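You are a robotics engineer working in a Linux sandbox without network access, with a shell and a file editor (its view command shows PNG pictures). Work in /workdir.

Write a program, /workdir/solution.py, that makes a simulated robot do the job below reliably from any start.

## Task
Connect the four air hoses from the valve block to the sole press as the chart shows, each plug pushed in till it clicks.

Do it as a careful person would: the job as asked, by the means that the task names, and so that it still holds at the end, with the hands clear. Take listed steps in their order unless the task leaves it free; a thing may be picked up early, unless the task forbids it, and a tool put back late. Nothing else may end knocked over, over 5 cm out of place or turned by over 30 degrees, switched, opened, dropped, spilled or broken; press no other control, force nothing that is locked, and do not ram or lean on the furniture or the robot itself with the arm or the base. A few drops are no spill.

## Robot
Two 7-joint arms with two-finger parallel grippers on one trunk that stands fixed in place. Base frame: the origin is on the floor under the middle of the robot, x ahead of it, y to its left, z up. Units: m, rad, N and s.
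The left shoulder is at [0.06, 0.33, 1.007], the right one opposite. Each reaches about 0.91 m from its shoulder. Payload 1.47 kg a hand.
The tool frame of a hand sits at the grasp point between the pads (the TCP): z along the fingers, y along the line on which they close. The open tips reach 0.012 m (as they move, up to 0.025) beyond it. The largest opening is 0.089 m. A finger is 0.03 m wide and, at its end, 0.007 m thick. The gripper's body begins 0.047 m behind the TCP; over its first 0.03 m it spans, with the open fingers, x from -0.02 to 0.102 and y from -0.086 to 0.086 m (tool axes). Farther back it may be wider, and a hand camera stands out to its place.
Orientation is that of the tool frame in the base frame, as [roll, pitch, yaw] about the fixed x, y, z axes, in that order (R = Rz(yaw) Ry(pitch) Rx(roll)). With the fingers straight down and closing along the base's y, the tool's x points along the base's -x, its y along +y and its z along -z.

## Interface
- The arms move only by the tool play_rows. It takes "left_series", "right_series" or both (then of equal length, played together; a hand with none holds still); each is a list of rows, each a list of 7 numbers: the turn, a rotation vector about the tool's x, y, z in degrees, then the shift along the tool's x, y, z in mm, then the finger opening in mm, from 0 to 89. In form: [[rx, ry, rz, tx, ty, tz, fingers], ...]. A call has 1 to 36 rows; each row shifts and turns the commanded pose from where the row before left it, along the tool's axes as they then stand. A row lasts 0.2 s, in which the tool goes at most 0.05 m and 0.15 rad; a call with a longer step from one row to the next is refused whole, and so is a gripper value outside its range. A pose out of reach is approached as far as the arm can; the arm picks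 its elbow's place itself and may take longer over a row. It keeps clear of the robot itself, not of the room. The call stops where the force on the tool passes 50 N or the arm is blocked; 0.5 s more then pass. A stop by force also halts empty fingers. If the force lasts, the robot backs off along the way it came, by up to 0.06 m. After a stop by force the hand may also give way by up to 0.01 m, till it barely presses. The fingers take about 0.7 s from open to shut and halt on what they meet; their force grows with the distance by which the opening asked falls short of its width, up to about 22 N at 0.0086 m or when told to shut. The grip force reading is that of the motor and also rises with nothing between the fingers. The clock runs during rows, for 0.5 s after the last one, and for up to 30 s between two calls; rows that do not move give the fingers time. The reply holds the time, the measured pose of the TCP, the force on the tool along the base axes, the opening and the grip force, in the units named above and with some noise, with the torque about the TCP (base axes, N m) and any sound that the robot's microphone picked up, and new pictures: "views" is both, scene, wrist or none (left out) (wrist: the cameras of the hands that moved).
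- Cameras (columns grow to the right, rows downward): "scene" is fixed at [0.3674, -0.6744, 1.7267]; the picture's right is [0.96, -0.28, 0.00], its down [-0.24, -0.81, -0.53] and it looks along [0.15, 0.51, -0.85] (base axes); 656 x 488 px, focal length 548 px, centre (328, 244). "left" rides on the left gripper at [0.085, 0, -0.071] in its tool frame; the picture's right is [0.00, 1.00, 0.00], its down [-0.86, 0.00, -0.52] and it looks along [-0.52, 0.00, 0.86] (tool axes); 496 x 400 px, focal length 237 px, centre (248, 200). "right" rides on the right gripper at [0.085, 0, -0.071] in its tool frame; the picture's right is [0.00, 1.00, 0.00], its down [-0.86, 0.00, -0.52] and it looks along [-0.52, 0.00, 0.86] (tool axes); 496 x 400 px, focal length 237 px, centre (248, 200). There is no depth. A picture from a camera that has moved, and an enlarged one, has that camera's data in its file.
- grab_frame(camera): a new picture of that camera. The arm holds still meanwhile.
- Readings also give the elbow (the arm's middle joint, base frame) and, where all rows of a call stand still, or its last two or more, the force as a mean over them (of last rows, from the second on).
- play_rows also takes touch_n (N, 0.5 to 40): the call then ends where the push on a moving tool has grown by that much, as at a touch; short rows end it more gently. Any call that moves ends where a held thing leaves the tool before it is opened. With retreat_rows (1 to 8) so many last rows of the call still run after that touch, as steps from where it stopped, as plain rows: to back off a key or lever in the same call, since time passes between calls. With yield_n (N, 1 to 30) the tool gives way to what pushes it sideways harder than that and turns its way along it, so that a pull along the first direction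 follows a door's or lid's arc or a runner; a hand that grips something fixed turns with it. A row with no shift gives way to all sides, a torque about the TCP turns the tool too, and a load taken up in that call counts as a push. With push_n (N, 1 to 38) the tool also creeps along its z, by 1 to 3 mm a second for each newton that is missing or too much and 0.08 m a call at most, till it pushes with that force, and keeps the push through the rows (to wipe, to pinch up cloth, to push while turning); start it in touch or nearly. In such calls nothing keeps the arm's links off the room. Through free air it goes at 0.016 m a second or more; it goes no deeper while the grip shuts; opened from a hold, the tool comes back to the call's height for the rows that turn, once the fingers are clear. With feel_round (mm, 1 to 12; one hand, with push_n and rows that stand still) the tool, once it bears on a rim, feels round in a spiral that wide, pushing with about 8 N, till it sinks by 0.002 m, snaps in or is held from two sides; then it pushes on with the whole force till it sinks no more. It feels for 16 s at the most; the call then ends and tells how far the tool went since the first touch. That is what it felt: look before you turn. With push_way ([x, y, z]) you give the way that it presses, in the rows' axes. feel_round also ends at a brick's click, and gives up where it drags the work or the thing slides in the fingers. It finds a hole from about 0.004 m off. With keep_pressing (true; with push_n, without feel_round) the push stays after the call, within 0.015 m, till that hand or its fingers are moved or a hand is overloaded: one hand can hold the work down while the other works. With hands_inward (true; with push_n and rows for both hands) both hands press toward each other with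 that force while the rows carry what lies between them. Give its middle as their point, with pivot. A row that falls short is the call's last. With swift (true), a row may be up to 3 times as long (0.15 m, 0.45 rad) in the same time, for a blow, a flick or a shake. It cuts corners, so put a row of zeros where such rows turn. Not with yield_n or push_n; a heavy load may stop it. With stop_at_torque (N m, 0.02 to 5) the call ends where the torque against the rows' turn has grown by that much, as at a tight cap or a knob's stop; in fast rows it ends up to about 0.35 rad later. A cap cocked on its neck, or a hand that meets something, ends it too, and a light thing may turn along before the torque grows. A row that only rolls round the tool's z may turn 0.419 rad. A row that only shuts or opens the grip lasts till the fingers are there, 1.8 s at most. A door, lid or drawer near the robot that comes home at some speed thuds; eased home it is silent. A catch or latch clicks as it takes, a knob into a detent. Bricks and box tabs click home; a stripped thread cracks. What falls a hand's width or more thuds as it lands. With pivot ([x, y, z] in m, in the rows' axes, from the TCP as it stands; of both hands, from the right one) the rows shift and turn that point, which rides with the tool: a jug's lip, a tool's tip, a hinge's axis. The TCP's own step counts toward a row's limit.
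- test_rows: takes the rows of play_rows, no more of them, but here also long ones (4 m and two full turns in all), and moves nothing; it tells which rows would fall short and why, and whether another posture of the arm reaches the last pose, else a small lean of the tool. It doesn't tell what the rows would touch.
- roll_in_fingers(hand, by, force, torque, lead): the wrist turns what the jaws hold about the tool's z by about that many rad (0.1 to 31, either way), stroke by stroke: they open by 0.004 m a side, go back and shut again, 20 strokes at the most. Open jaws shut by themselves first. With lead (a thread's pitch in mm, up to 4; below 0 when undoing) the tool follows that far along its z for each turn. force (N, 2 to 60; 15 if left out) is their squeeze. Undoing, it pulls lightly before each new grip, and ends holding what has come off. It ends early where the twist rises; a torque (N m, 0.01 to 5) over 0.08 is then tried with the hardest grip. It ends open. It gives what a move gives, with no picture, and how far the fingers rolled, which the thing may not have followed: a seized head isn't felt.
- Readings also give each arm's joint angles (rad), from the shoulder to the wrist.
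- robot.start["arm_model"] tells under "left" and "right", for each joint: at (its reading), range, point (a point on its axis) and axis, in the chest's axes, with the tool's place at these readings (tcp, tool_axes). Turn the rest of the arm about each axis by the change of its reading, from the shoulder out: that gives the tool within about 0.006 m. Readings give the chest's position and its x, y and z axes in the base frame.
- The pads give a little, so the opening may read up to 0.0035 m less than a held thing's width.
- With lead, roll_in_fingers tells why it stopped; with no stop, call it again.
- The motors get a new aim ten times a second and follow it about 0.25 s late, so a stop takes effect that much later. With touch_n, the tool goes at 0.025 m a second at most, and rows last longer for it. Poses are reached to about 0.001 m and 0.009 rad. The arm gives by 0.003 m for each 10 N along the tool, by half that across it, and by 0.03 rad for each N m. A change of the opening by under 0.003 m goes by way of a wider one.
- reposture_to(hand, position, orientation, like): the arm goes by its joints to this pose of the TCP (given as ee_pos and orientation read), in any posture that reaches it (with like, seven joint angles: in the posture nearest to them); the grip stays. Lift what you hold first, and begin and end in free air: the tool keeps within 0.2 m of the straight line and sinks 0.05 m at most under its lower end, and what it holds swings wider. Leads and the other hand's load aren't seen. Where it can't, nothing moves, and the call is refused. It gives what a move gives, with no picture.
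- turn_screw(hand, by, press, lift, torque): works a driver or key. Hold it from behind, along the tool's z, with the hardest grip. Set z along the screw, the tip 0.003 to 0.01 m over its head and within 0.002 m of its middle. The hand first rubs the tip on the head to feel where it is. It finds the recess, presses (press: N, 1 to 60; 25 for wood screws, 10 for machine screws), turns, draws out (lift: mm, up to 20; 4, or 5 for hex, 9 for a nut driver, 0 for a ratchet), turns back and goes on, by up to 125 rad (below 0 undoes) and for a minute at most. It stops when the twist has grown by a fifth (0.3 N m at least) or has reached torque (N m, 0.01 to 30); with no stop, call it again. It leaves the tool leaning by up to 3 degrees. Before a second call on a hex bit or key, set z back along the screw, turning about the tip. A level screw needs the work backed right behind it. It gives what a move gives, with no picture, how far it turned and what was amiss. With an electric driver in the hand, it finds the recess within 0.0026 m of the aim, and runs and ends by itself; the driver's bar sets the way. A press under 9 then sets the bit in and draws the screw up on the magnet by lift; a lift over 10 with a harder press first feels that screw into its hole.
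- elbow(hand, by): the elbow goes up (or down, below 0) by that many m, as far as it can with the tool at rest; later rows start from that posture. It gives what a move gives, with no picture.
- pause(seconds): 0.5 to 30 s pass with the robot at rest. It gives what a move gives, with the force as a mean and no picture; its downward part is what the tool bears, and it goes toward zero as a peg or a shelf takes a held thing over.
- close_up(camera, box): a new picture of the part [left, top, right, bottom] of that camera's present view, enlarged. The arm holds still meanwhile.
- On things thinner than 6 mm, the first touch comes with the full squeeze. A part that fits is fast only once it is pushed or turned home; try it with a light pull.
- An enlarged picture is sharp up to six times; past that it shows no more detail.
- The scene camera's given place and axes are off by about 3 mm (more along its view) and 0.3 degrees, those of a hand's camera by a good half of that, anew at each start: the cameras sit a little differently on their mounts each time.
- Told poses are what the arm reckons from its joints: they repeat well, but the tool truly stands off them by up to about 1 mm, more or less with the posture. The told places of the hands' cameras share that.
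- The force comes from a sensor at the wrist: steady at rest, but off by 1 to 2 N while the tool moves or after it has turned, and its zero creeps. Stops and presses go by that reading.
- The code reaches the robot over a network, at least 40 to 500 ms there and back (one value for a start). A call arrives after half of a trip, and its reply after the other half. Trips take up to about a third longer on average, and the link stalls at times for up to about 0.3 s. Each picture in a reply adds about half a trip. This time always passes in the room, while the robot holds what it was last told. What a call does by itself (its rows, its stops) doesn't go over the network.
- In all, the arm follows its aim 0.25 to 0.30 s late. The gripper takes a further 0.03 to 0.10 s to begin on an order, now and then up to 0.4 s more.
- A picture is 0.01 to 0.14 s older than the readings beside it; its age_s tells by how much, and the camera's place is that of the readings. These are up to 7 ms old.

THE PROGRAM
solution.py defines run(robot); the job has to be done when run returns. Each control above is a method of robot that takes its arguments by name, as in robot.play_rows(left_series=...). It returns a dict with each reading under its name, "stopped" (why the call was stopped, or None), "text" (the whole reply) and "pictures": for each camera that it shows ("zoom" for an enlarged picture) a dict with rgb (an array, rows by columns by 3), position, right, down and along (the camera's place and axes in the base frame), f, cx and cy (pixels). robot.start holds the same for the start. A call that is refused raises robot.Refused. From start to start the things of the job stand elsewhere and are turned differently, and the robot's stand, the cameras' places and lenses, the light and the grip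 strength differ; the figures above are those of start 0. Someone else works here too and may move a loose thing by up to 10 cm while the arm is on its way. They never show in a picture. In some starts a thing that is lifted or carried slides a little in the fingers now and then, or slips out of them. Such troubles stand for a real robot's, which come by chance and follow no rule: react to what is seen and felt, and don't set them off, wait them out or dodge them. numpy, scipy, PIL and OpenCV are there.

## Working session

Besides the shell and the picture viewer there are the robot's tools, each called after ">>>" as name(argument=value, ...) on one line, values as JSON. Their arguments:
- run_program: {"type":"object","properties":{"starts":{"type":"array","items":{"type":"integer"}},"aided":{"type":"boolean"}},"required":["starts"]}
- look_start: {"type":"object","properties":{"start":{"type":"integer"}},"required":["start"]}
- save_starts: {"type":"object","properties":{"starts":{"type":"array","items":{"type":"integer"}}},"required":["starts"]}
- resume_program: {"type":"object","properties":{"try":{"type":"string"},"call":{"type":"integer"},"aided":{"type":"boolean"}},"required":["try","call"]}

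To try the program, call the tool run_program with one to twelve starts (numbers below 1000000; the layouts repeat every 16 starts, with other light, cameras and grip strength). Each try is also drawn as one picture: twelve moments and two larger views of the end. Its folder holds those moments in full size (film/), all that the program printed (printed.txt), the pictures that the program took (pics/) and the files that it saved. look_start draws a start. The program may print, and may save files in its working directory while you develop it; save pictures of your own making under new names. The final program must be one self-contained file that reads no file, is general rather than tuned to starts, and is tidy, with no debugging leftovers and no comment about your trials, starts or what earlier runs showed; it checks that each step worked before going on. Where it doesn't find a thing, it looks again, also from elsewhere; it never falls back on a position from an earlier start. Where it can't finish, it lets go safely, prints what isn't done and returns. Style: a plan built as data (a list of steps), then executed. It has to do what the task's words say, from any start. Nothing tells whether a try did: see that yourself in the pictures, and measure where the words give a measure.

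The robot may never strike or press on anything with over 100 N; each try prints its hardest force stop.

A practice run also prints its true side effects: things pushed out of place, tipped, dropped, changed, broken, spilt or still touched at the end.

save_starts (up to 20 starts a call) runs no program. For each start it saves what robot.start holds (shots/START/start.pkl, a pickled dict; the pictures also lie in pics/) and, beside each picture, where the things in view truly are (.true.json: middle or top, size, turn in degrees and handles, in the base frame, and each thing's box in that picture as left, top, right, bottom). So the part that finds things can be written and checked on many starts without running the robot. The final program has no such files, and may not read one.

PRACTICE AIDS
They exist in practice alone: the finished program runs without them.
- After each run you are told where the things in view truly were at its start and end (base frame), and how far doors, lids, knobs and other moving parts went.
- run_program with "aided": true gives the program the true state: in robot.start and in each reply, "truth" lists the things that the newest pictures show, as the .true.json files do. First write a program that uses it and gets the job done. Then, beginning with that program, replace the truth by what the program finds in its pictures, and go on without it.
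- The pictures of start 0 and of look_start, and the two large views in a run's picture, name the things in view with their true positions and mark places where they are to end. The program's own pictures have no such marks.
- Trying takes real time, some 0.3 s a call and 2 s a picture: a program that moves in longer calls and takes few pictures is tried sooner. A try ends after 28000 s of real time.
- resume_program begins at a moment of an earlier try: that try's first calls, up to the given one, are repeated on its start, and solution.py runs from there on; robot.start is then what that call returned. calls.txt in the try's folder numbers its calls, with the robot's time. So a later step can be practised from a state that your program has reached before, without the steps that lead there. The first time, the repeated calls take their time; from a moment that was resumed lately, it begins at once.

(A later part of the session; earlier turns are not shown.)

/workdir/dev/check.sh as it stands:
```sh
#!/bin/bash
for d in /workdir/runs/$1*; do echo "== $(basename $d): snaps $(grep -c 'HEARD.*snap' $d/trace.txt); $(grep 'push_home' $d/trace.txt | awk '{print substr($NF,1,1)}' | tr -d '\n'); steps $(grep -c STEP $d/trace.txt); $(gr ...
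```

>>> run_program(starts=[40,43,44,48,49,50,51,52,53,54,90,106])

```text
start 40: the program ran to its end; ended at 643 s after 362 calls; force stops 0; side effects: none; picture: runs/039_start40/film.png
truly, at the start (base frame, m): green air hose middle [0.449, -0.019, 0.743]; green hose plug middle [0.435, 0.248, 0.747], turned 0.0 degrees; green hose plug middle [0.465, -0.287, 0.747], turned 5.0 degrees; red air hose middle [0.559, 0.12, 0.743]; red hose plug middle [0.559, 0.317, 0.747], turned -143.0 degrees; red hose plug middle [0.561, -0.078, 0.747], turned -120.0 degrees; blue air hose middle [0.485, -0.142, 0.743]; blue hose plug middle [0.483, 0.156, 0.747], turned 171.0 degrees; blue hose plug middle [0.487, -0.44, 0.747], turned 171.0 degrees; yellow air hose middle [0.531, -0.22, 0.743]; yellow hose plug middle [0.538, -0.013, 0.747], turned -139.0 degrees; yellow hose plug middle [0.523, -0.428, 0.747], turned -152.0 degrees
truly, at the end (base frame, m): green air hose middle [0.731, 0.024, 0.869]; green hose plug middle [0.654, 0.239, 0.811], turned -50.0 degrees; green hose plug middle [0.8, -0.19, 0.827], turned -160.0 degrees; red air hose middle [0.671, 0.074, 0.858]; red hose plug middle [0.654, 0.19, 0.811], turned -60.0 degrees; red hose plug middle [0.71, -0.017, 0.826], turned -161.0 degrees; blue air hose middle [0.645, -0.109, 0.838]; blue hose plug middle [0.654, 0.138, 0.811], turned 46.0 degrees; blue hose plug middle [0.714, -0.333, 0.826], turned -128.0 degrees; yellow air hose middle [0.662, -0.052, 0.846]; yellow hose plug middle [0.654, 0.09, 0.811], turned -19.0 degrees; yellow hose plug middle [0.621, -0.19, 0.827], turned -120.0 degrees
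All four hoses are connected.
calls 362 clock 643.0 real 537

start 43: the program ran to its end; ended at 754 s after 376 calls; force stops 0; side effects: none; picture: runs/039_start43/film.png
truly, at the start (base frame, m): green air hose middle [0.564, 0.076, 0.743]; green hose plug middle [0.576, 0.343, 0.747], turned -6.0 degrees; green hose plug middle [0.553, -0.192, 0.747], turned -1.0 degrees; red air hose middle [0.535, 0.198, 0.743]; red hose plug middle [0.526, 0.396, 0.747], turned -140.0 degrees; red hose plug middle [0.546, 0.001, 0.747], turned -121.0 degrees; blue air hose middle [0.476, -0.069, 0.743]; blue hose plug middle [0.497, 0.227, 0.747], turned 167.0 degrees; blue hose plug middle [0.455, -0.367, 0.747], turned 167.0 degrees; yellow air hose middle [0.534, -0.193, 0.743]; yellow hose plug middle [0.507, 0.013, 0.747], turned -130.0 degrees; yellow hose plug middle [0.56, -0.399, 0.747], turned -145.0 degrees
truly, at the end (base frame, m): green air hose middle [0.732, 0.129, 0.865]; green hose plug middle [0.654, 0.34, 0.81], turned 79.0 degrees; green hose plug middle [0.799, -0.089, 0.827], turned -160.0 degrees; red air hose middle [0.669, 0.176, 0.857]; red hose plug middle [0.654, 0.29, 0.811], turned -51.0 degrees; red hose plug middle [0.71, 0.083, 0.827], turned -151.0 degrees; blue air hose middle [0.645, -0.007, 0.838]; blue hose plug middle [0.654, 0.239, 0.81], turned 10.0 degrees; blue hose plug middle [0.713, -0.232, 0.827], turned -129.0 degrees; yellow air hose middle [0.677, 0.047, 0.868]; yellow hose plug middle [0.654, 0.19, 0.811], turned -55.0 degrees; yellow hose plug middle [0.621, -0.09, 0.827], turned -110.0 degrees
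All four hoses are connected.
calls 376 clock 754.0 real 591

start 44: the program ran to its end; ended at 888 s after 418 calls; force stops 0; side effects: none; picture: runs/039_start44/film.png
truly, at the start (base frame, m): green air hose middle [0.441, 0.008, 0.744]; green hose plug middle [0.469, 0.272, 0.747], turned -41.0 degrees; green hose plug middle [0.358, -0.242, 0.747], turned -92.0 degrees; red air hose middle [0.546, 0.305, 0.743]; red hose plug middle [0.578, 0.5, 0.747], turned -152.0 degrees; red hose plug middle [0.515, 0.109, 0.747], turned -130.0 degrees; blue air hose middle [0.424, -0.047, 0.743]; blue hose plug middle [0.438, 0.249, 0.747], turned 178.0 degrees; blue hose plug middle [0.412, -0.341, 0.747], turned 161.0 degrees; yellow air hose middle [0.476, -0.119, 0.743]; yellow hose plug middle [0.474, 0.089, 0.747], turned -136.0 degrees; yellow hose plug middle [0.476, -0.326, 0.747], turned -150.0 degrees
truly, at the end (base frame, m): green air hose middle [0.655, 0.117, 0.868]; green hose plug middle [0.604, 0.339, 0.811], turned 126.0 degrees; green hose plug middle [0.75, -0.09, 0.826], turned 128.0 degrees; red air hose middle [0.613, 0.19, 0.852]; red hose plug middle [0.604, 0.29, 0.811], turned -40.0 degrees; red hose plug middle [0.66, 0.083, 0.826], turned -94.0 degrees; blue air hose middle [0.601, -0.006, 0.853]; blue hose plug middle [0.604, 0.239, 0.811], turned 9.0 degrees; blue hose plug middle [0.663, -0.232, 0.827], turned -138.0 degrees; yellow air hose middle [0.621, 0.048, 0.877]; yellow hose plug middle [0.604, 0.19, 0.811], turned -38.0 degrees; yellow hose plug middle [0.57, -0.09, 0.827], turned -120.0 degrees
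All four hoses are connected.
calls 417 clock 888.0 real 728

start 48: the program ran to its end; ended at 746 s after 425 calls; force stops 0; side effects: none; picture: runs/039_start48/film.png
truly, at the start (base frame, m): green air hose middle [0.513, 0.108, 0.743]; green hose plug middle [0.475, 0.364, 0.747], turned -6.0 degrees; green hose plug middle [0.55, -0.151, 0.747], turned -8.0 degrees; red air hose middle [0.566, 0.103, 0.743]; red hose plug middle [0.566, 0.3, 0.747], turned -139.0 degrees; red hose plug middle [0.565, -0.095, 0.747], turned -127.0 degrees; blue air hose middle [0.48, 0.001, 0.743]; blue hose plug middle [0.534, 0.293, 0.747], turned 176.0 degrees; blue hose plug middle [0.456, -0.293, 0.747], turned 148.0 degrees; yellow air hose middle [0.523, -0.271, 0.743]; yellow hose plug middle [0.506, -0.064, 0.747], turned -132.0 degrees; yellow hose plug middle [0.539, -0.478, 0.747], turned -146.0 degrees
truly, at the end (base frame, m): green air hose middle [0.733, 0.026, 0.868]; green hose plug middle [0.654, 0.24, 0.81], turned -41.0 degrees; green hose plug middle [0.8, -0.19, 0.826], turned -160.0 degrees; red air hose middle [0.695, 0.076, 0.837]; red hose plug middle [0.654, 0.19, 0.81], turned -61.0 degrees; red hose plug middle [0.711, -0.017, 0.827], turned -148.0 degrees; blue air hose middle [0.721, -0.095, 0.845]; blue hose plug middle [0.654, 0.139, 0.811], turned -60.0 degrees; blue hose plug middle [0.714, -0.333, 0.826], turned -148.0 degrees; yellow air hose middle [0.68, -0.053, 0.874]; yellow hose plug middle [0.655, 0.09, 0.811], turned -81.0 degrees; yellow hose plug middle [0.62, -0.19, 0.828], turned -120.0 degrees
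All four hoses are connected.
calls 425 clock 745.5 real 692

start 49: the program ran to its end; ended at 592 s after 329 calls; force stops 0; side effects: none; picture: runs/039_start49/film.png
truly, at the start (base frame, m): green air hose middle [0.45, -0.089, 0.743]; green hose plug middle [0.449, 0.178, 0.747], turned -3.0 degrees; green hose plug middle [0.454, -0.357, 0.747], turned 2.0 degrees; red air hose middle [0.55, 0.031, 0.743]; red hose plug middle [0.551, 0.229, 0.747], turned -143.0 degrees; red hose plug middle [0.55, -0.167, 0.747], turned -121.0 degrees; blue air hose middle [0.471, -0.182, 0.743]; blue hose plug middle [0.488, 0.115, 0.747], turned 167.0 degrees; blue hose plug middle [0.454, -0.48, 0.747], turned 168.0 degrees; yellow air hose middle [0.511, -0.204, 0.743]; yellow hose plug middle [0.51, 0.003, 0.747], turned -137.0 degrees; yellow hose plug middle [0.511, -0.412, 0.747], turned -150.0 degrees
truly, at the end (base frame, m): green air hose middle [0.73, -0.021, 0.878]; green hose plug middle [0.654, 0.189, 0.81], turned 120.0 degrees; green hose plug middle [0.799, -0.239, 0.827], turned -160.0 degrees; red air hose middle [0.721, 0.054, 0.881]; red hose plug middle [0.654, 0.14, 0.812], turned -50.0 degrees; red hose plug middle [0.71, -0.067, 0.827], turned -101.0 degrees; blue air hose middle [0.644, -0.159, 0.839]; blue hose plug middle [0.654, 0.088, 0.811], turned 48.0 degrees; blue hose plug middle [0.714, -0.382, 0.827], turned -139.0 degrees; yellow air hose middle [0.649, -0.096, 0.901]; yellow hose plug middle [0.654, 0.04, 0.81], turned -32.0 degrees; yellow hose plug middle [0.62, -0.24, 0.826], turned -130.0 degrees
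All four hoses are connected.
calls 329 clock 591.9 real 480

start 50: the program ran to its end; ended at 743 s after 399 calls; force stops 0; side effects: none; picture: runs/039_start50/film.png
truly, at the start (base frame, m): green air hose middle [0.374, 0.172, 0.744]; green hose plug middle [0.416, 0.435, 0.747], turned -150.0 degrees; green hose plug middle [0.33, -0.09, 0.747], turned 24.0 degrees; red air hose middle [0.466, 0.222, 0.743]; red hose plug middle [0.464, 0.42, 0.747], turned -142.0 degrees; red hose plug middle [0.469, 0.024, 0.747], turned -120.0 degrees; blue air hose middle [0.379, -0.054, 0.743]; blue hose plug middle [0.407, 0.24, 0.748], turned -105.0 degrees; blue hose plug middle [0.37, -0.351, 0.747], turned -170.0 degrees; yellow air hose middle [0.414, -0.219, 0.743]; yellow hose plug middle [0.403, -0.011, 0.747], turned -134.0 degrees; yellow hose plug middle [0.423, -0.426, 0.747], turned -147.0 degrees
truly, at the end (base frame, m): green air hose middle [0.608, 0.119, 0.862]; green hose plug middle [0.554, 0.338, 0.811], turned -40.0 degrees; green hose plug middle [0.7, -0.09, 0.826], turned -164.0 degrees; red air hose middle [0.542, 0.172, 0.862]; red hose plug middle [0.554, 0.29, 0.81], turned -40.0 degrees; red hose plug middle [0.61, 0.083, 0.827], turned -130.0 degrees; blue air hose middle [0.543, -0.009, 0.835]; blue hose plug middle [0.554, 0.239, 0.811], turned -51.0 degrees; blue hose plug middle [0.613, -0.232, 0.827], turned -138.0 degrees; yellow air hose middle [0.523, 0.045, 0.835]; yellow hose plug middle [0.555, 0.19, 0.81], turned -111.0 degrees; yellow hose plug middle [0.52, -0.09, 0.827], turned -111.0 degrees
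All four hoses are connected.
calls 397 clock 743.0 real 662

start 51: the program ran to its end; ended at 836 s after 413 calls; force stops 0; side effects: none; picture: runs/039_start51/film.png
truly, at the start (base frame, m): green air hose middle [0.5, 0.262, 0.747]; green hose plug middle [0.458, 0.513, 0.747], turned 1.0 degrees; green hose plug middle [0.411, 0.11, 0.747], turned 83.0 degrees; red air hose middle [0.567, 0.292, 0.743]; red hose plug middle [0.566, 0.49, 0.747], turned -147.0 degrees; red hose plug middle [0.567, 0.094, 0.747], turned -146.0 degrees; blue air hose middle [0.479, 0.117, 0.743]; blue hose plug middle [0.509, 0.412, 0.748], turned -102.0 degrees; blue hose plug middle [0.455, -0.18, 0.747], turned 175.0 degrees; yellow air hose middle [0.574, 0.025, 0.743]; yellow hose plug middle [0.579, 0.233, 0.747], turned -148.0 degrees; yellow hose plug middle [0.569, -0.183, 0.747], turned -157.0 degrees
truly, at the end (base frame, m): green air hose middle [0.703, 0.169, 0.859]; green hose plug middle [0.654, 0.388, 0.811], turned 150.0 degrees; green hose plug middle [0.8, -0.039, 0.827], turned 28.0 degrees; red air hose middle [0.645, 0.22, 0.852]; red hose plug middle [0.654, 0.34, 0.812], turned -40.0 degrees; red hose plug middle [0.71, 0.132, 0.827], turned -143.0 degrees; blue air hose middle [0.647, 0.04, 0.823]; blue hose plug middle [0.654, 0.287, 0.811], turned -41.0 degrees; blue hose plug middle [0.713, -0.182, 0.828], turned -125.0 degrees; yellow air hose middle [0.63, 0.087, 0.827]; yellow hose plug middle [0.654, 0.239, 0.811], turned -49.0 degrees; yellow hose plug middle [0.621, -0.041, 0.828], turned -103.0 degrees
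All four hoses are connected.
calls 412 clock 836.2 real 714

start 52: the program ran to its end; ended at 821 s after 418 calls; force stops 0; side effects: none; picture: runs/039_start52/film.png
truly, at the start (base frame, m): green air hose middle [0.482, 0.152, 0.743]; green hose plug middle [0.453, 0.418, 0.747], turned -31.0 degrees; green hose plug middle [0.516, -0.112, 0.747], turned -11.0 degrees; red air hose middle [0.519, 0.236, 0.743]; red hose plug middle [0.519, 0.434, 0.747], turned -141.0 degrees; red hose plug middle [0.521, 0.038, 0.747], turned -119.0 degrees; blue air hose middle [0.446, 0.0, 0.743]; blue hose plug middle [0.448, 0.298, 0.747], turned 173.0 degrees; blue hose plug middle [0.444, -0.298, 0.747], turned 13.0 degrees; yellow air hose middle [0.489, -0.237, 0.747]; yellow hose plug middle [0.575, -0.051, 0.763], turned 155.0 degrees; yellow hose plug middle [0.44, -0.436, 0.747], turned -139.0 degrees
truly, at the end (base frame, m): green air hose middle [0.67, 0.075, 0.874]; green hose plug middle [0.604, 0.289, 0.811], turned -39.0 degrees; green hose plug middle [0.75, -0.139, 0.827], turned 172.0 degrees; red air hose middle [0.634, 0.134, 0.871]; red hose plug middle [0.604, 0.24, 0.811], turned -50.0 degrees; red hose plug middle [0.66, 0.033, 0.828], turned -150.0 degrees; blue air hose middle [0.626, -0.055, 0.854]; blue hose plug middle [0.604, 0.19, 0.811], turned -50.0 degrees; blue hose plug middle [0.663, -0.283, 0.828], turned -141.0 degrees; yellow air hose middle [0.613, 0.008, 0.848]; yellow hose plug middle [0.604, 0.14, 0.811], turned 171.0 degrees; yellow hose plug middle [0.57, -0.139, 0.827], turned -121.0 degrees
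All four hoses are connected.
calls 418 clock 820.5 real 613

start 53: the program ran to its end; ended at 814 s after 425 calls; force stops 0; side effects: none; picture: runs/039_start53/film.png
truly, at the start (base frame, m): green air hose middle [0.349, 0.234, 0.743]; green hose plug middle [0.372, 0.501, 0.747], turned -8.0 degrees; green hose plug middle [0.327, -0.033, 0.747], turned -3.0 degrees; red air hose middle [0.453, 0.248, 0.743]; red hose plug middle [0.463, 0.446, 0.747], turned -146.0 degrees; red hose plug middle [0.445, 0.051, 0.747], turned -123.0 degrees; blue air hose middle [0.399, 0.152, 0.743]; blue hose plug middle [0.414, 0.45, 0.747], turned 167.0 degrees; blue hose plug middle [0.383, -0.145, 0.747], turned 168.0 degrees; yellow air hose middle [0.465, 0.001, 0.743]; yellow hose plug middle [0.487, 0.208, 0.747], turned -143.0 degrees; yellow hose plug middle [0.442, -0.205, 0.747], turned -156.0 degrees
truly, at the end (base frame, m): green air hose middle [0.615, 0.172, 0.877]; green hose plug middle [0.554, 0.389, 0.811], turned -50.0 degrees; green hose plug middle [0.699, -0.04, 0.827], turned -157.0 degrees; red air hose middle [0.587, 0.219, 0.857]; red hose plug middle [0.554, 0.34, 0.811], turned -41.0 degrees; red hose plug middle [0.61, 0.132, 0.828], turned 170.0 degrees; blue air hose middle [0.618, 0.057, 0.853]; blue hose plug middle [0.554, 0.29, 0.811], turned -39.0 degrees; blue hose plug middle [0.614, -0.183, 0.828], turned -130.0 degrees; yellow air hose middle [0.57, 0.106, 0.851]; yellow hose plug middle [0.554, 0.24, 0.811], turned 71.0 degrees; yellow hose plug middle [0.52, -0.04, 0.827], turned -109.0 degrees
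All four hoses are connected.
calls 424 clock 813.7 real 660

start 54: the program ran to its end; ended at 717 s after 329 calls; force stops 0; side effects: none; picture: runs/039_start54/film.png
truly, at the start (base frame, m): green air hose middle [0.435, 0.008, 0.743]; green hose plug middle [0.444, 0.275, 0.747], turned -5.0 degrees; green hose plug middle [0.428, -0.26, 0.747], turned 0.0 degrees; red air hose middle [0.586, 0.244, 0.743]; red hose plug middle [0.604, 0.441, 0.747], turned -148.0 degrees; red hose plug middle [0.569, 0.047, 0.747], turned -126.0 degrees; blue air hose middle [0.484, -0.055, 0.743]; blue hose plug middle [0.498, 0.242, 0.747], turned 168.0 degrees; blue hose plug middle [0.47, -0.353, 0.747], turned 168.0 degrees; yellow air hose middle [0.54, -0.252, 0.743]; yellow hose plug middle [0.523, -0.045, 0.747], turned -132.0 degrees; yellow hose plug middle [0.555, -0.46, 0.747], turned -146.0 degrees
truly, at the end (base frame, m): green air hose middle [0.733, 0.08, 0.871]; green hose plug middle [0.654, 0.289, 0.812], turned 69.0 degrees; green hose plug middle [0.799, -0.139, 0.827], turned -159.0 degrees; red air hose middle [0.722, 0.139, 0.853]; red hose plug middle [0.654, 0.24, 0.812], turned -60.0 degrees; red hose plug middle [0.71, 0.032, 0.827], turned -151.0 degrees; blue air hose middle [0.645, -0.058, 0.842]; blue hose plug middle [0.654, 0.189, 0.811], turned -1.0 degrees; blue hose plug middle [0.713, -0.282, 0.827], turned -140.0 degrees; yellow air hose middle [0.676, 0.001, 0.883]; yellow hose plug middle [0.654, 0.14, 0.811], turned -80.0 degrees; yellow hose plug middle [0.621, -0.14, 0.827], turned -121.0 degrees
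All four hoses are connected.
calls 329 clock 716.9 real 565

start 90: the program ran to its end; ended at 1009 s after 478 calls; force stops 0; side effects: none; picture: runs/039_start90/film.png
truly, at the start (base frame, m): green air hose middle [0.511, -0.036, 0.744]; green hose plug middle [0.488, 0.231, 0.747], turned 97.0 degrees; green hose plug middle [0.553, -0.3, 0.747], turned 27.0 degrees; red air hose middle [0.584, 0.066, 0.743]; red hose plug middle [0.601, 0.263, 0.747], turned -148.0 degrees; red hose plug middle [0.569, -0.131, 0.747], turned -125.0 degrees; blue air hose middle [0.531, -0.255, 0.745]; blue hose plug middle [0.47, 0.036, 0.747], turned 178.0 degrees; blue hose plug middle [0.586, -0.546, 0.747], turned 37.0 degrees; yellow air hose middle [0.53, -0.254, 0.749]; yellow hose plug middle [0.526, -0.048, 0.747], turned 179.0 degrees; yellow hose plug middle [0.557, -0.46, 0.747], turned 7.0 degrees
truly, at the end (base frame, m): green air hose middle [0.708, -0.032, 0.863]; green hose plug middle [0.654, 0.188, 0.811], turned 130.0 degrees; green hose plug middle [0.8, -0.24, 0.826], turned 21.0 degrees; red air hose middle [0.641, 0.022, 0.856]; red hose plug middle [0.654, 0.14, 0.812], turned -72.0 degrees; red hose plug middle [0.71, -0.067, 0.827], turned -99.0 degrees; blue air hose middle [0.681, -0.154, 0.881]; blue hose plug middle [0.654, 0.089, 0.811], turned -88.0 degrees; blue hose plug middle [0.713, -0.382, 0.828], turned -10.0 degrees; yellow air hose middle [0.674, -0.107, 0.858]; yellow hose plug middle [0.654, 0.039, 0.81], turned 130.0 degrees; yellow hose plug middle [0.62, -0.24, 0.828], turned -11.0 degrees
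Setback: another hose lies against the blue plug.
All four hoses are connected.
calls 478 clock 1009.3 real 862

start 106: the program ran to its end; ended at 852 s after 455 calls; force stops 0; side effects: none; picture: runs/039_start106/film.png
truly, at the start (base frame, m): green air hose middle [0.511, -0.036, 0.744]; green hose plug middle [0.488, 0.231, 0.747], turned 97.0 degrees; green hose plug middle [0.553, -0.3, 0.747], turned 27.0 degrees; red air hose middle [0.584, 0.066, 0.743]; red hose plug middle [0.601, 0.263, 0.747], turned -148.0 degrees; red hose plug middle [0.569, -0.131, 0.747], turned -125.0 degrees; blue air hose middle [0.531, -0.255, 0.745]; blue hose plug middle [0.47, 0.036, 0.747], turned 178.0 degrees; blue hose plug middle [0.586, -0.546, 0.747], turned 37.0 degrees; yellow air hose middle [0.53, -0.254, 0.749]; yellow hose plug middle [0.526, -0.048, 0.747], turned 179.0 degrees; yellow hose plug middle [0.557, -0.46, 0.747], turned 7.0 degrees
truly, at the end (base frame, m): green air hose middle [0.712, -0.031, 0.871]; green hose plug middle [0.654, 0.189, 0.811], turned -50.0 degrees; green hose plug middle [0.8, -0.24, 0.826], turned -160.0 degrees; red air hose middle [0.643, 0.019, 0.866]; red hose plug middle [0.654, 0.14, 0.811], turned -70.0 degrees; red hose plug middle [0.71, -0.068, 0.828], turned -101.0 degrees; blue air hose middle [0.705, -0.144, 0.87]; blue hose plug middle [0.654, 0.09, 0.812], turned 170.0 degrees; blue hose plug middle [0.714, -0.383, 0.827], turned 51.0 degrees; yellow air hose middle [0.652, -0.108, 0.841]; yellow hose plug middle [0.654, 0.04, 0.811], turned 141.0 degrees; yellow hose plug middle [0.62, -0.24, 0.827], turned 19.0 degrees
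All four hoses are connected.
calls 455 clock 851.5 real 749
```

```bash
cd /workdir; mkdir -p dev/v039; cp dev/p*.py dev/v039; bash dev/check.sh 039
```

```text
== 039_start106: snaps 8; jhhhhhhhh; steps 14; 
== 039_start40: snaps 8; hhhhhhhh; steps 10; 
== 039_start43: snaps 8; hhhhhhhh; steps 12; 
== 039_start44: snaps 8; hhhhhhhh; steps 13; 
== 039_start48: snaps 8; hhhhhjhhh; steps 10; 
== 039_start49: snaps 8; hhhhhhhh; steps 8; 
== 039_start50: snaps 8; hhhhhhhh; steps 13; 
== 039_start51: snaps 8; hhhhhhhh; steps 13; 
== 039_start52: snaps 8; hhhhhhhh; steps 13; 
== 039_start53: snaps 8; hhhhhhhh; steps 13; 
== 039_start54: snaps 8; hhhhhhhh; steps 8; 
== 039_start90: snaps 8; hhhhhhhh; steps 18; 
```

View /workdir/runs/039_start90/film.png

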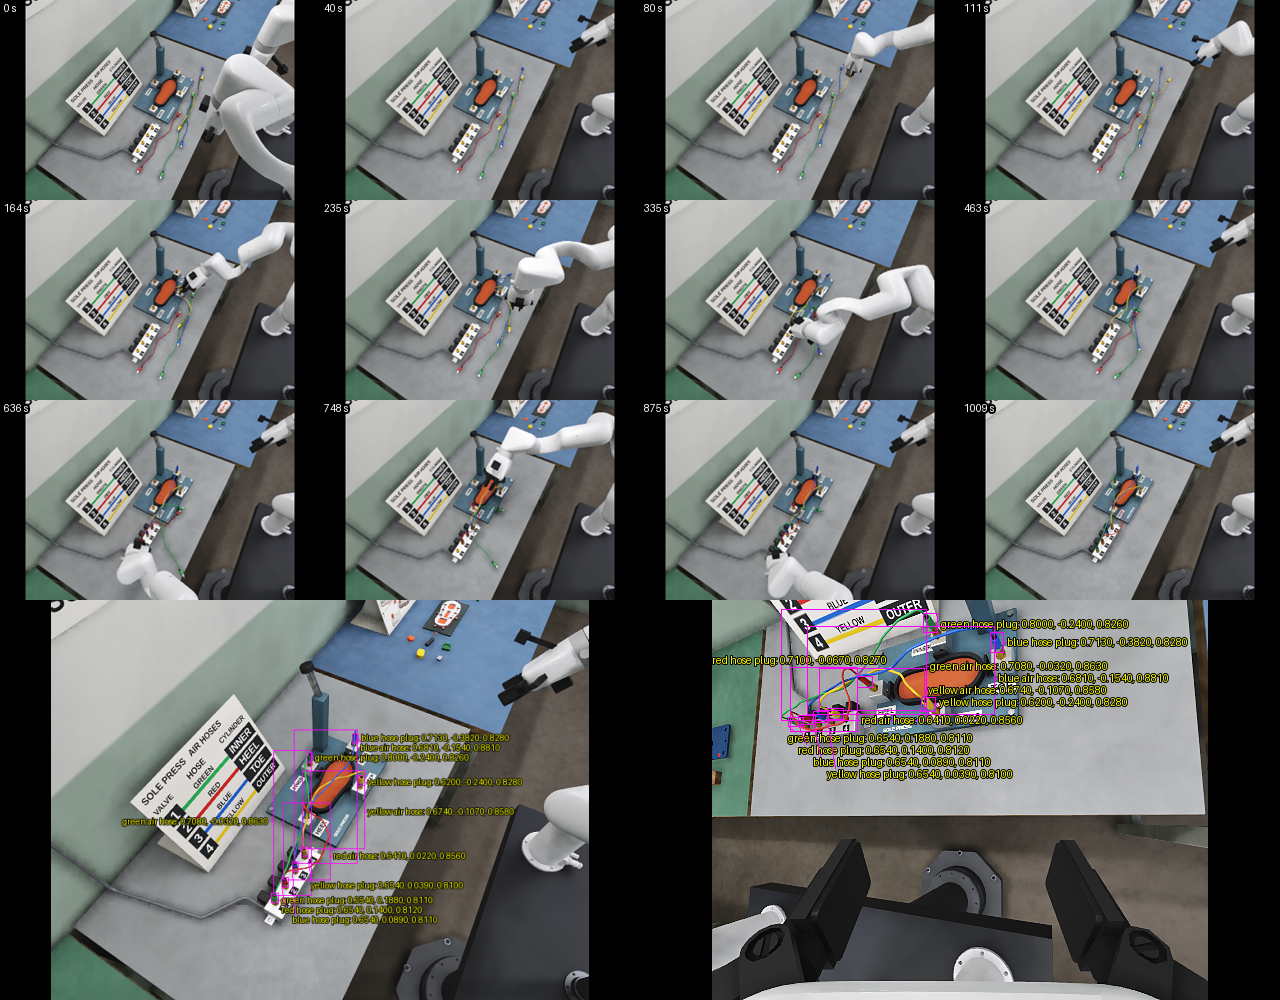

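>>> run_program(starts=[55,57,61,62,63,122,1003,20012,300002,450019,777781,999998])

```text
start 55: the program ran to its end; ended at 937 s after 427 calls; force stops 0; side effects: none; picture: runs/040_start55/film.png
truly, at the start (base frame, m): green air hose middle [0.492, 0.117, 0.744]; green hose plug middle [0.543, 0.377, 0.747], turned 148.0 degrees; green hose plug middle [0.385, -0.127, 0.747], turned -42.0 degrees; red air hose middle [0.485, 0.102, 0.743]; red hose plug middle [0.518, 0.297, 0.747], turned -152.0 degrees; red hose plug middle [0.453, -0.093, 0.747], turned -136.0 degrees; blue air hose middle [0.435, -0.064, 0.743]; blue hose plug middle [0.445, 0.234, 0.747], turned 167.0 degrees; blue hose plug middle [0.426, -0.362, 0.747], turned 157.0 degrees; yellow air hose middle [0.47, -0.291, 0.744]; yellow hose plug middle [0.342, -0.133, 0.747], turned 0.0 degrees; yellow hose plug middle [0.532, -0.484, 0.747], turned -170.0 degrees
truly, at the end (base frame, m): green air hose middle [0.665, 0.07, 0.857]; green hose plug middle [0.604, 0.288, 0.811], turned -51.0 degrees; green hose plug middle [0.75, -0.14, 0.826], turned 111.0 degrees; red air hose middle [0.594, 0.126, 0.864]; red hose plug middle [0.604, 0.24, 0.811], turned -42.0 degrees; red hose plug middle [0.66, 0.033, 0.826], turned -99.0 degrees; blue air hose middle [0.594, -0.059, 0.849]; blue hose plug middle [0.605, 0.189, 0.811], turned -61.0 degrees; blue hose plug middle [0.663, -0.282, 0.828], turned -138.0 degrees; yellow air hose middle [0.574, 0.001, 0.867]; yellow hose plug middle [0.604, 0.14, 0.81], turned 119.0 degrees; yellow hose plug middle [0.57, -0.14, 0.826], turned -90.0 degrees
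All four hoses are connected.
calls 427 clock 937.0 real 706

start 57: the program ran to its end; ended at 758 s after 336 calls; force stops 0; side effects: none; picture: runs/040_start57/film.png
truly, at the start (base frame, m): green air hose middle [0.42, 0.153, 0.743]; green hose plug middle [0.44, 0.415, 0.747], turned -4.0 degrees; green hose plug middle [0.382, -0.105, 0.747], turned 19.0 degrees; red air hose middle [0.502, 0.153, 0.743]; red hose plug middle [0.499, 0.35, 0.747], turned -142.0 degrees; red hose plug middle [0.507, -0.045, 0.747], turned -119.0 degrees; blue air hose middle [0.414, -0.13, 0.743]; blue hose plug middle [0.398, 0.162, 0.747], turned -126.0 degrees; blue hose plug middle [0.42, -0.426, 0.747], turned -159.0 degrees; yellow air hose middle [0.512, -0.22, 0.743]; yellow hose plug middle [0.465, -0.017, 0.747], turned -124.0 degrees; yellow hose plug middle [0.558, -0.422, 0.747], turned -137.0 degrees
truly, at the end (base frame, m): green air hose middle [0.682, 0.076, 0.884]; green hose plug middle [0.604, 0.289, 0.811], turned -49.0 degrees; green hose plug middle [0.75, -0.14, 0.826], turned -160.0 degrees; red air hose middle [0.673, 0.137, 0.89]; red hose plug middle [0.604, 0.24, 0.811], turned -51.0 degrees; red hose plug middle [0.66, 0.033, 0.827], turned 150.0 degrees; blue air hose middle [0.589, -0.058, 0.841]; blue hose plug middle [0.604, 0.188, 0.811], turned 48.0 degrees; blue hose plug middle [0.663, -0.282, 0.827], turned -128.0 degrees; yellow air hose middle [0.578, -0.003, 0.844]; yellow hose plug middle [0.604, 0.14, 0.811], turned -81.0 degrees; yellow hose plug middle [0.57, -0.14, 0.827], turned -120.0 degrees
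All four hoses are connected.
calls 336 clock 758.0 real 584

start 61: the program ran to its end; ended at 870 s after 451 calls; force stops 0; side effects: none; picture: runs/040_start61/film.png
truly, at the start (base frame, m): green air hose middle [0.49, 0.058, 0.744]; green hose plug middle [0.47, 0.323, 0.747], turned -27.0 degrees; green hose plug middle [0.508, -0.207, 0.747], turned 125.0 degrees; red air hose middle [0.485, 0.326, 0.743]; red hose plug middle [0.457, 0.522, 0.747], turned -135.0 degrees; red hose plug middle [0.514, 0.13, 0.747], turned -124.0 degrees; blue air hose middle [0.441, 0.085, 0.743]; blue hose plug middle [0.434, 0.383, 0.747], turned 174.0 degrees; blue hose plug middle [0.447, -0.213, 0.747], turned 175.0 degrees; yellow air hose middle [0.521, -0.153, 0.743]; yellow hose plug middle [0.46, 0.042, 0.747], turned -126.0 degrees; yellow hose plug middle [0.552, -0.358, 0.747], turned -146.0 degrees
truly, at the end (base frame, m): green air hose middle [0.653, 0.168, 0.859]; green hose plug middle [0.604, 0.389, 0.811], turned -41.0 degrees; green hose plug middle [0.75, -0.04, 0.826], turned -100.0 degrees; red air hose middle [0.609, 0.213, 0.852]; red hose plug middle [0.604, 0.339, 0.811], turned -41.0 degrees; red hose plug middle [0.66, 0.133, 0.827], turned -160.0 degrees; blue air hose middle [0.648, 0.05, 0.845]; blue hose plug middle [0.604, 0.29, 0.811], turned -40.0 degrees; blue hose plug middle [0.664, -0.183, 0.827], turned -131.0 degrees; yellow air hose middle [0.586, 0.079, 0.848]; yellow hose plug middle [0.605, 0.239, 0.811], turned -124.0 degrees; yellow hose plug middle [0.57, -0.039, 0.827], turned -113.0 degrees
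All four hoses are connected.
calls 448 clock 869.9 real 752

start 62: the program ran to its end; ended at 1357 s after 615 calls; force stops 0; side effects: none; picture: runs/040_start62/film.png
truly, at the start (base frame, m): green air hose middle [0.471, 0.012, 0.743]; green hose plug middle [0.473, 0.277, 0.747], turned 91.0 degrees; green hose plug middle [0.402, -0.238, 0.747], turned -29.0 degrees; red air hose middle [0.516, 0.065, 0.743]; red hose plug middle [0.526, 0.262, 0.747], turned -129.0 degrees; red hose plug middle [0.497, -0.131, 0.748], turned -103.0 degrees; blue air hose middle [0.504, -0.192, 0.744]; blue hose plug middle [0.491, 0.103, 0.748], turned -93.0 degrees; blue hose plug middle [0.528, -0.489, 0.747], turned -171.0 degrees; yellow air hose middle [0.5, -0.185, 0.745]; yellow hose plug middle [0.523, 0.018, 0.747], turned -4.0 degrees; yellow hose plug middle [0.498, -0.39, 0.747], turned -143.0 degrees
truly, at the end (base frame, m): green air hose middle [0.681, -0.026, 0.87]; green hose plug middle [0.604, 0.189, 0.811], turned -60.0 degrees; green hose plug middle [0.75, -0.24, 0.826], turned -159.0 degrees; red air hose middle [0.611, 0.035, 0.856]; red hose plug middle [0.604, 0.14, 0.812], turned -2.0 degrees; red hose plug middle [0.66, -0.067, 0.826], turned 159.0 degrees; blue air hose middle [0.617, -0.153, 0.814]; blue hose plug middle [0.604, 0.09, 0.811], turned -21.0 degrees; blue hose plug middle [0.663, -0.382, 0.827], turned -137.0 degrees; yellow air hose middle [0.579, -0.111, 0.849]; yellow hose plug middle [0.604, 0.039, 0.813], turned -36.0 degrees; yellow hose plug middle [0.57, -0.24, 0.827], turned 66.0 degrees
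Setback: the red hose is caught.
Setback: the red plug doesn't lie as it was seen.
Setback: the red plug doesn't lie as it was seen.
Setback: the left fingers shut on nothing.
All four hoses are connected.
calls 614 clock 1357.0 real 1156

start 63: the program ran to its end; ended at 949 s after 495 calls; force stops 0; side effects: none; picture: runs/040_start63/film.png
truly, at the start (base frame, m): green air hose middle [0.4, 0.018, 0.743]; green hose plug middle [0.404, 0.285, 0.747], turned -4.0 degrees; green hose plug middle [0.398, -0.25, 0.747], turned 1.0 degrees; red air hose middle [0.495, 0.069, 0.743]; red hose plug middle [0.491, 0.267, 0.747], turned 99.0 degrees; red hose plug middle [0.496, -0.129, 0.747], turned 172.0 degrees; blue air hose middle [0.483, -0.151, 0.747]; blue hose plug middle [0.436, 0.142, 0.747], turned 171.0 degrees; blue hose plug middle [0.513, -0.446, 0.747], turned 116.0 degrees; yellow air hose middle [0.477, -0.211, 0.748]; yellow hose plug middle [0.478, -0.007, 0.748], turned -82.0 degrees; yellow hose plug middle [0.461, -0.417, 0.747], turned -168.0 degrees
truly, at the end (base frame, m): green air hose middle [0.684, 0.027, 0.883]; green hose plug middle [0.604, 0.239, 0.811], turned -39.0 degrees; green hose plug middle [0.75, -0.19, 0.826], turned -162.0 degrees; red air hose middle [0.675, 0.087, 0.887]; red hose plug middle [0.604, 0.19, 0.811], turned -50.0 degrees; red hose plug middle [0.66, -0.017, 0.827], turned 151.0 degrees; blue air hose middle [0.596, -0.114, 0.862]; blue hose plug middle [0.604, 0.138, 0.811], turned 48.0 degrees; blue hose plug middle [0.662, -0.332, 0.828], turned -137.0 degrees; yellow air hose middle [0.573, -0.051, 0.835]; yellow hose plug middle [0.604, 0.089, 0.811], turned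 -71.0 degrees; yellow hose plug middle [0.57, -0.19, 0.827], turned -130.0 degrees
Setback: another hose lies against the yellow plug.
Setback: stopped in row 2 (right hand): the held thing left the tool; the commanded pose is now the measured one.
All four hoses are connected.
calls 493 clock 949.4 real 735

start 122: the program ran to its end; ended at 764 s after 414 calls; force stops 0; side effects: none; picture: runs/040_start122/film.png
truly, at the start (base frame, m): green air hose middle [0.511, -0.036, 0.744]; green hose plug middle [0.488, 0.231, 0.747], turned 97.0 degrees; green hose plug middle [0.553, -0.3, 0.747], turned 27.0 degrees; red air hose middle [0.584, 0.066, 0.743]; red hose plug middle [0.601, 0.263, 0.747], turned -148.0 degrees; red hose plug middle [0.569, -0.131, 0.747], turned -125.0 degrees; blue air hose middle [0.531, -0.255, 0.745]; blue hose plug middle [0.47, 0.036, 0.747], turned 178.0 degrees; blue hose plug middle [0.586, -0.546, 0.747], turned 37.0 degrees; yellow air hose middle [0.53, -0.254, 0.749]; yellow hose plug middle [0.526, -0.048, 0.747], turned 179.0 degrees; yellow hose plug middle [0.557, -0.46, 0.747], turned 7.0 degrees
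truly, at the end (base frame, m): green air hose middle [0.708, -0.03, 0.857]; green hose plug middle [0.654, 0.189, 0.81], turned -60.0 degrees; green hose plug middle [0.8, -0.24, 0.826], turned -150.0 degrees; red air hose middle [0.639, 0.023, 0.868]; red hose plug middle [0.654, 0.14, 0.811], turned -72.0 degrees; red hose plug middle [0.71, -0.067, 0.827], turned -99.0 degrees; blue air hose middle [0.675, -0.144, 0.83]; blue hose plug middle [0.654, 0.089, 0.81], turned -132.0 degrees; blue hose plug middle [0.714, -0.383, 0.826], turned -13.0 degrees; yellow air hose middle [0.663, -0.104, 0.819]; yellow hose plug middle [0.654, 0.039, 0.81], turned 149.0 degrees; yellow hose plug middle [0.62, -0.239, 0.827], turned -4.0 degrees
All four hoses are connected.
calls 414 clock 763.6 real 676

start 1003: the program ran to its end; ended at 884 s after 392 calls; force stops 0; side effects: none; picture: runs/040_start1003/film.png
truly, at the start (base frame, m): green air hose middle [0.564, 0.076, 0.743]; green hose plug middle [0.576, 0.343, 0.747], turned -6.0 degrees; green hose plug middle [0.553, -0.192, 0.747], turned -1.0 degrees; red air hose middle [0.535, 0.198, 0.743]; red hose plug middle [0.526, 0.396, 0.747], turned -140.0 degrees; red hose plug middle [0.546, 0.001, 0.747], turned -121.0 degrees; blue air hose middle [0.476, -0.069, 0.743]; blue hose plug middle [0.497, 0.227, 0.747], turned 167.0 degrees; blue hose plug middle [0.455, -0.367, 0.747], turned 167.0 degrees; yellow air hose middle [0.534, -0.193, 0.743]; yellow hose plug middle [0.507, 0.013, 0.747], turned -130.0 degrees; yellow hose plug middle [0.56, -0.399, 0.747], turned -145.0 degrees
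truly, at the end (base frame, m): green air hose middle [0.733, 0.128, 0.865]; green hose plug middle [0.654, 0.339, 0.81], turned 79.0 degrees; green hose plug middle [0.8, -0.089, 0.826], turned -159.0 degrees; red air hose middle [0.669, 0.177, 0.859]; red hose plug middle [0.654, 0.29, 0.812], turned -54.0 degrees; red hose plug middle [0.71, 0.083, 0.826], turned -151.0 degrees; blue air hose middle [0.646, -0.008, 0.84]; blue hose plug middle [0.654, 0.239, 0.81], turned 10.0 degrees; blue hose plug middle [0.714, -0.232, 0.826], turned -129.0 degrees; yellow air hose middle [0.677, 0.048, 0.869]; yellow hose plug middle [0.654, 0.19, 0.81], turned -42.0 degrees; yellow hose plug middle [0.621, -0.09, 0.826], turned -110.0 degrees
All four hoses are connected.
calls 392 clock 883.5 real 705

start 20012: the program ran to its end; ended at 1516 s after 620 calls; force stops 0; side effects: none; picture: runs/040_start20012/film.png
truly, at the start (base frame, m): green air hose middle [0.441, 0.008, 0.744]; green hose plug middle [0.469, 0.272, 0.747], turned -41.0 degrees; green hose plug middle [0.358, -0.242, 0.747], turned -92.0 degrees; red air hose middle [0.546, 0.305, 0.743]; red hose plug middle [0.578, 0.5, 0.747], turned -152.0 degrees; red hose plug middle [0.515, 0.109, 0.747], turned -130.0 degrees; blue air hose middle [0.424, -0.047, 0.743]; blue hose plug middle [0.438, 0.249, 0.747], turned 178.0 degrees; blue hose plug middle [0.412, -0.341, 0.747], turned 161.0 degrees; yellow air hose middle [0.476, -0.118, 0.743]; yellow hose plug middle [0.474, 0.089, 0.747], turned -136.0 degrees; yellow hose plug middle [0.477, -0.326, 0.747], turned -150.0 degrees
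truly, at the end (base frame, m): green air hose middle [0.603, 0.053, 0.797]; green hose plug middle [0.476, 0.236, 0.747], turned -119.0 degrees; green hose plug middle [0.749, -0.09, 0.828], turned -39.0 degrees; red air hose middle [0.603, 0.177, 0.843]; red hose plug middle [0.604, 0.289, 0.811], turned -43.0 degrees; red hose plug middle [0.659, 0.083, 0.828], turned -79.0 degrees; blue air hose middle [0.607, -0.005, 0.824]; blue hose plug middle [0.604, 0.239, 0.812], turned 3.0 degrees; blue hose plug middle [0.664, -0.232, 0.827], turned -137.0 degrees; yellow air hose middle [0.602, 0.048, 0.824]; yellow hose plug middle [0.604, 0.19, 0.811], turned -61.0 degrees; yellow hose plug middle [0.57, -0.09, 0.826], turned -121.0 degrees
Setback: stopped in row 2 (left hand): the arm was blocked (hand on something outside); the commanded pose is now the measured one.
Setback: the green plug sits badly in the fingers.
Setback: stopped in row 3 (left hand): the held thing left the tool; the commanded pose is now the measured one.
Not done: green to 1.
calls 614 clock 1515.9 real 1359

start 300002: the program ran to its end; ended at 772 s after 396 calls; force stops 0; side effects: none; picture: runs/040_start300002/film.png
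truly, at the start (base frame, m): green air hose middle [0.374, 0.172, 0.744]; green hose plug middle [0.416, 0.435, 0.747], turned -150.0 degrees; green hose plug middle [0.33, -0.09, 0.747], turned 24.0 degrees; red air hose middle [0.466, 0.222, 0.743]; red hose plug middle [0.464, 0.42, 0.747], turned -142.0 degrees; red hose plug middle [0.469, 0.024, 0.747], turned -120.0 degrees; blue air hose middle [0.379, -0.054, 0.743]; blue hose plug middle [0.407, 0.24, 0.748], turned -105.0 degrees; blue hose plug middle [0.37, -0.351, 0.747], turned -170.0 degrees; yellow air hose middle [0.414, -0.219, 0.743]; yellow hose plug middle [0.403, -0.011, 0.747], turned -134.0 degrees; yellow hose plug middle [0.423, -0.426, 0.747], turned -147.0 degrees
truly, at the end (base frame, m): green air hose middle [0.613, 0.122, 0.864]; green hose plug middle [0.554, 0.339, 0.81], turned -30.0 degrees; green hose plug middle [0.7, -0.09, 0.826], turned -162.0 degrees; red air hose middle [0.607, 0.188, 0.836]; red hose plug middle [0.554, 0.29, 0.811], turned -40.0 degrees; red hose plug middle [0.61, 0.082, 0.827], turned -150.0 degrees; blue air hose middle [0.545, -0.01, 0.833]; blue hose plug middle [0.554, 0.238, 0.812], turned -52.0 degrees; blue hose plug middle [0.613, -0.232, 0.827], turned -138.0 degrees; yellow air hose middle [0.521, 0.044, 0.832]; yellow hose plug middle [0.555, 0.19, 0.81], turned -88.0 degrees; yellow hose plug middle [0.52, -0.09, 0.826], turned -124.0 degrees
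All four hoses are connected.
calls 395 clock 771.5 real 694

start 450019: the program ran to its end; ended at 685 s after 355 calls; force stops 0; side effects: none; picture: runs/040_start450019/film.png
truly, at the start (base frame, m): green air hose middle [0.5, 0.262, 0.747]; green hose plug middle [0.458, 0.513, 0.747], turned 1.0 degrees; green hose plug middle [0.411, 0.11, 0.747], turned 83.0 degrees; red air hose middle [0.567, 0.292, 0.743]; red hose plug middle [0.566, 0.49, 0.747], turned -147.0 degrees; red hose plug middle [0.567, 0.094, 0.747], turned -146.0 degrees; blue air hose middle [0.479, 0.117, 0.743]; blue hose plug middle [0.509, 0.412, 0.748], turned -102.0 degrees; blue hose plug middle [0.455, -0.18, 0.747], turned 175.0 degrees; yellow air hose middle [0.574, 0.025, 0.743]; yellow hose plug middle [0.579, 0.233, 0.747], turned -148.0 degrees; yellow hose plug middle [0.569, -0.183, 0.747], turned -157.0 degrees
truly, at the end (base frame, m): green air hose middle [0.699, 0.17, 0.861]; green hose plug middle [0.654, 0.389, 0.81], turned 151.0 degrees; green hose plug middle [0.799, -0.039, 0.827], turned 18.0 degrees; red air hose middle [0.671, 0.215, 0.849]; red hose plug middle [0.654, 0.34, 0.811], turned -29.0 degrees; red hose plug middle [0.71, 0.133, 0.827], turned 171.0 degrees; blue air hose middle [0.648, 0.042, 0.831]; blue hose plug middle [0.654, 0.289, 0.811], turned -40.0 degrees; blue hose plug middle [0.713, -0.182, 0.827], turned -127.0 degrees; yellow air hose middle [0.677, 0.095, 0.866]; yellow hose plug middle [0.654, 0.24, 0.81], turned -51.0 degrees; yellow hose plug middle [0.621, -0.04, 0.827], turned -150.0 degrees
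All four hoses are connected.
calls 355 clock 685.3 real 636

start 777781: the program ran to its end; ended at 646 s after 359 calls; force stops 0; side effects: none; picture: runs/040_start777781/film.png
truly, at the start (base frame, m): green air hose middle [0.349, 0.234, 0.743]; green hose plug middle [0.372, 0.501, 0.747], turned -8.0 degrees; green hose plug middle [0.327, -0.033, 0.747], turned -3.0 degrees; red air hose middle [0.453, 0.248, 0.743]; red hose plug middle [0.463, 0.446, 0.747], turned -146.0 degrees; red hose plug middle [0.445, 0.051, 0.747], turned -123.0 degrees; blue air hose middle [0.398, 0.152, 0.743]; blue hose plug middle [0.414, 0.45, 0.747], turned 167.0 degrees; blue hose plug middle [0.383, -0.145, 0.747], turned 168.0 degrees; yellow air hose middle [0.465, 0.001, 0.743]; yellow hose plug middle [0.487, 0.208, 0.747], turned -143.0 degrees; yellow hose plug middle [0.442, -0.205, 0.747], turned -156.0 degrees
truly, at the end (base frame, m): green air hose middle [0.631, 0.177, 0.874]; green hose plug middle [0.554, 0.39, 0.81], turned -50.0 degrees; green hose plug middle [0.7, -0.04, 0.827], turned -159.0 degrees; red air hose middle [0.627, 0.24, 0.871]; red hose plug middle [0.554, 0.34, 0.811], turned -42.0 degrees; red hose plug middle [0.61, 0.133, 0.826], turned -179.0 degrees; blue air hose middle [0.608, 0.056, 0.876]; blue hose plug middle [0.554, 0.29, 0.811], turned -41.0 degrees; blue hose plug middle [0.614, -0.183, 0.826], turned -129.0 degrees; yellow air hose middle [0.574, 0.101, 0.882]; yellow hose plug middle [0.554, 0.24, 0.811], turned -68.0 degrees; yellow hose plug middle [0.52, -0.04, 0.828], turned -110.0 degrees
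All four hoses are connected.
calls 358 clock 646.0 real 529

start 999998: the program ran to its end; ended at 1111 s after 500 calls; force stops 0; side effects: none; picture: runs/040_start999998/film.png
truly, at the start (base frame, m): green air hose middle [0.471, 0.012, 0.743]; green hose plug middle [0.473, 0.277, 0.747], turned 91.0 degrees; green hose plug middle [0.402, -0.238, 0.747], turned -29.0 degrees; red air hose middle [0.516, 0.065, 0.743]; red hose plug middle [0.526, 0.262, 0.747], turned -129.0 degrees; red hose plug middle [0.497, -0.131, 0.748], turned -103.0 degrees; blue air hose middle [0.504, -0.192, 0.744]; blue hose plug middle [0.491, 0.103, 0.748], turned -93.0 degrees; blue hose plug middle [0.528, -0.489, 0.747], turned -171.0 degrees; yellow air hose middle [0.5, -0.185, 0.745]; yellow hose plug middle [0.523, 0.018, 0.747], turned -4.0 degrees; yellow hose plug middle [0.498, -0.39, 0.747], turned -143.0 degrees
truly, at the end (base frame, m): green air hose middle [0.667, -0.031, 0.875]; green hose plug middle [0.604, 0.189, 0.811], turned -64.0 degrees; green hose plug middle [0.75, -0.24, 0.827], turned -150.0 degrees; red air hose middle [0.649, 0.024, 0.846]; red hose plug middle [0.604, 0.14, 0.811], turned -70.0 degrees; red hose plug middle [0.66, -0.067, 0.827], turned 118.0 degrees; blue air hose middle [0.585, -0.158, 0.823]; blue hose plug middle [0.604, 0.089, 0.812], turned -73.0 degrees; blue hose plug middle [0.663, -0.382, 0.827], turned -135.0 degrees; yellow air hose middle [0.626, -0.098, 0.872]; yellow hose plug middle [0.604, 0.04, 0.812], turned -27.0 degrees; yellow hose plug middle [0.57, -0.24, 0.829], turned -121.0 degrees
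Setback: the red plug doesn't lie as it was seen.
Setback: the right fingers shut on nothing.
All four hoses are connected.
calls 499 clock 1110.5 real 897
```

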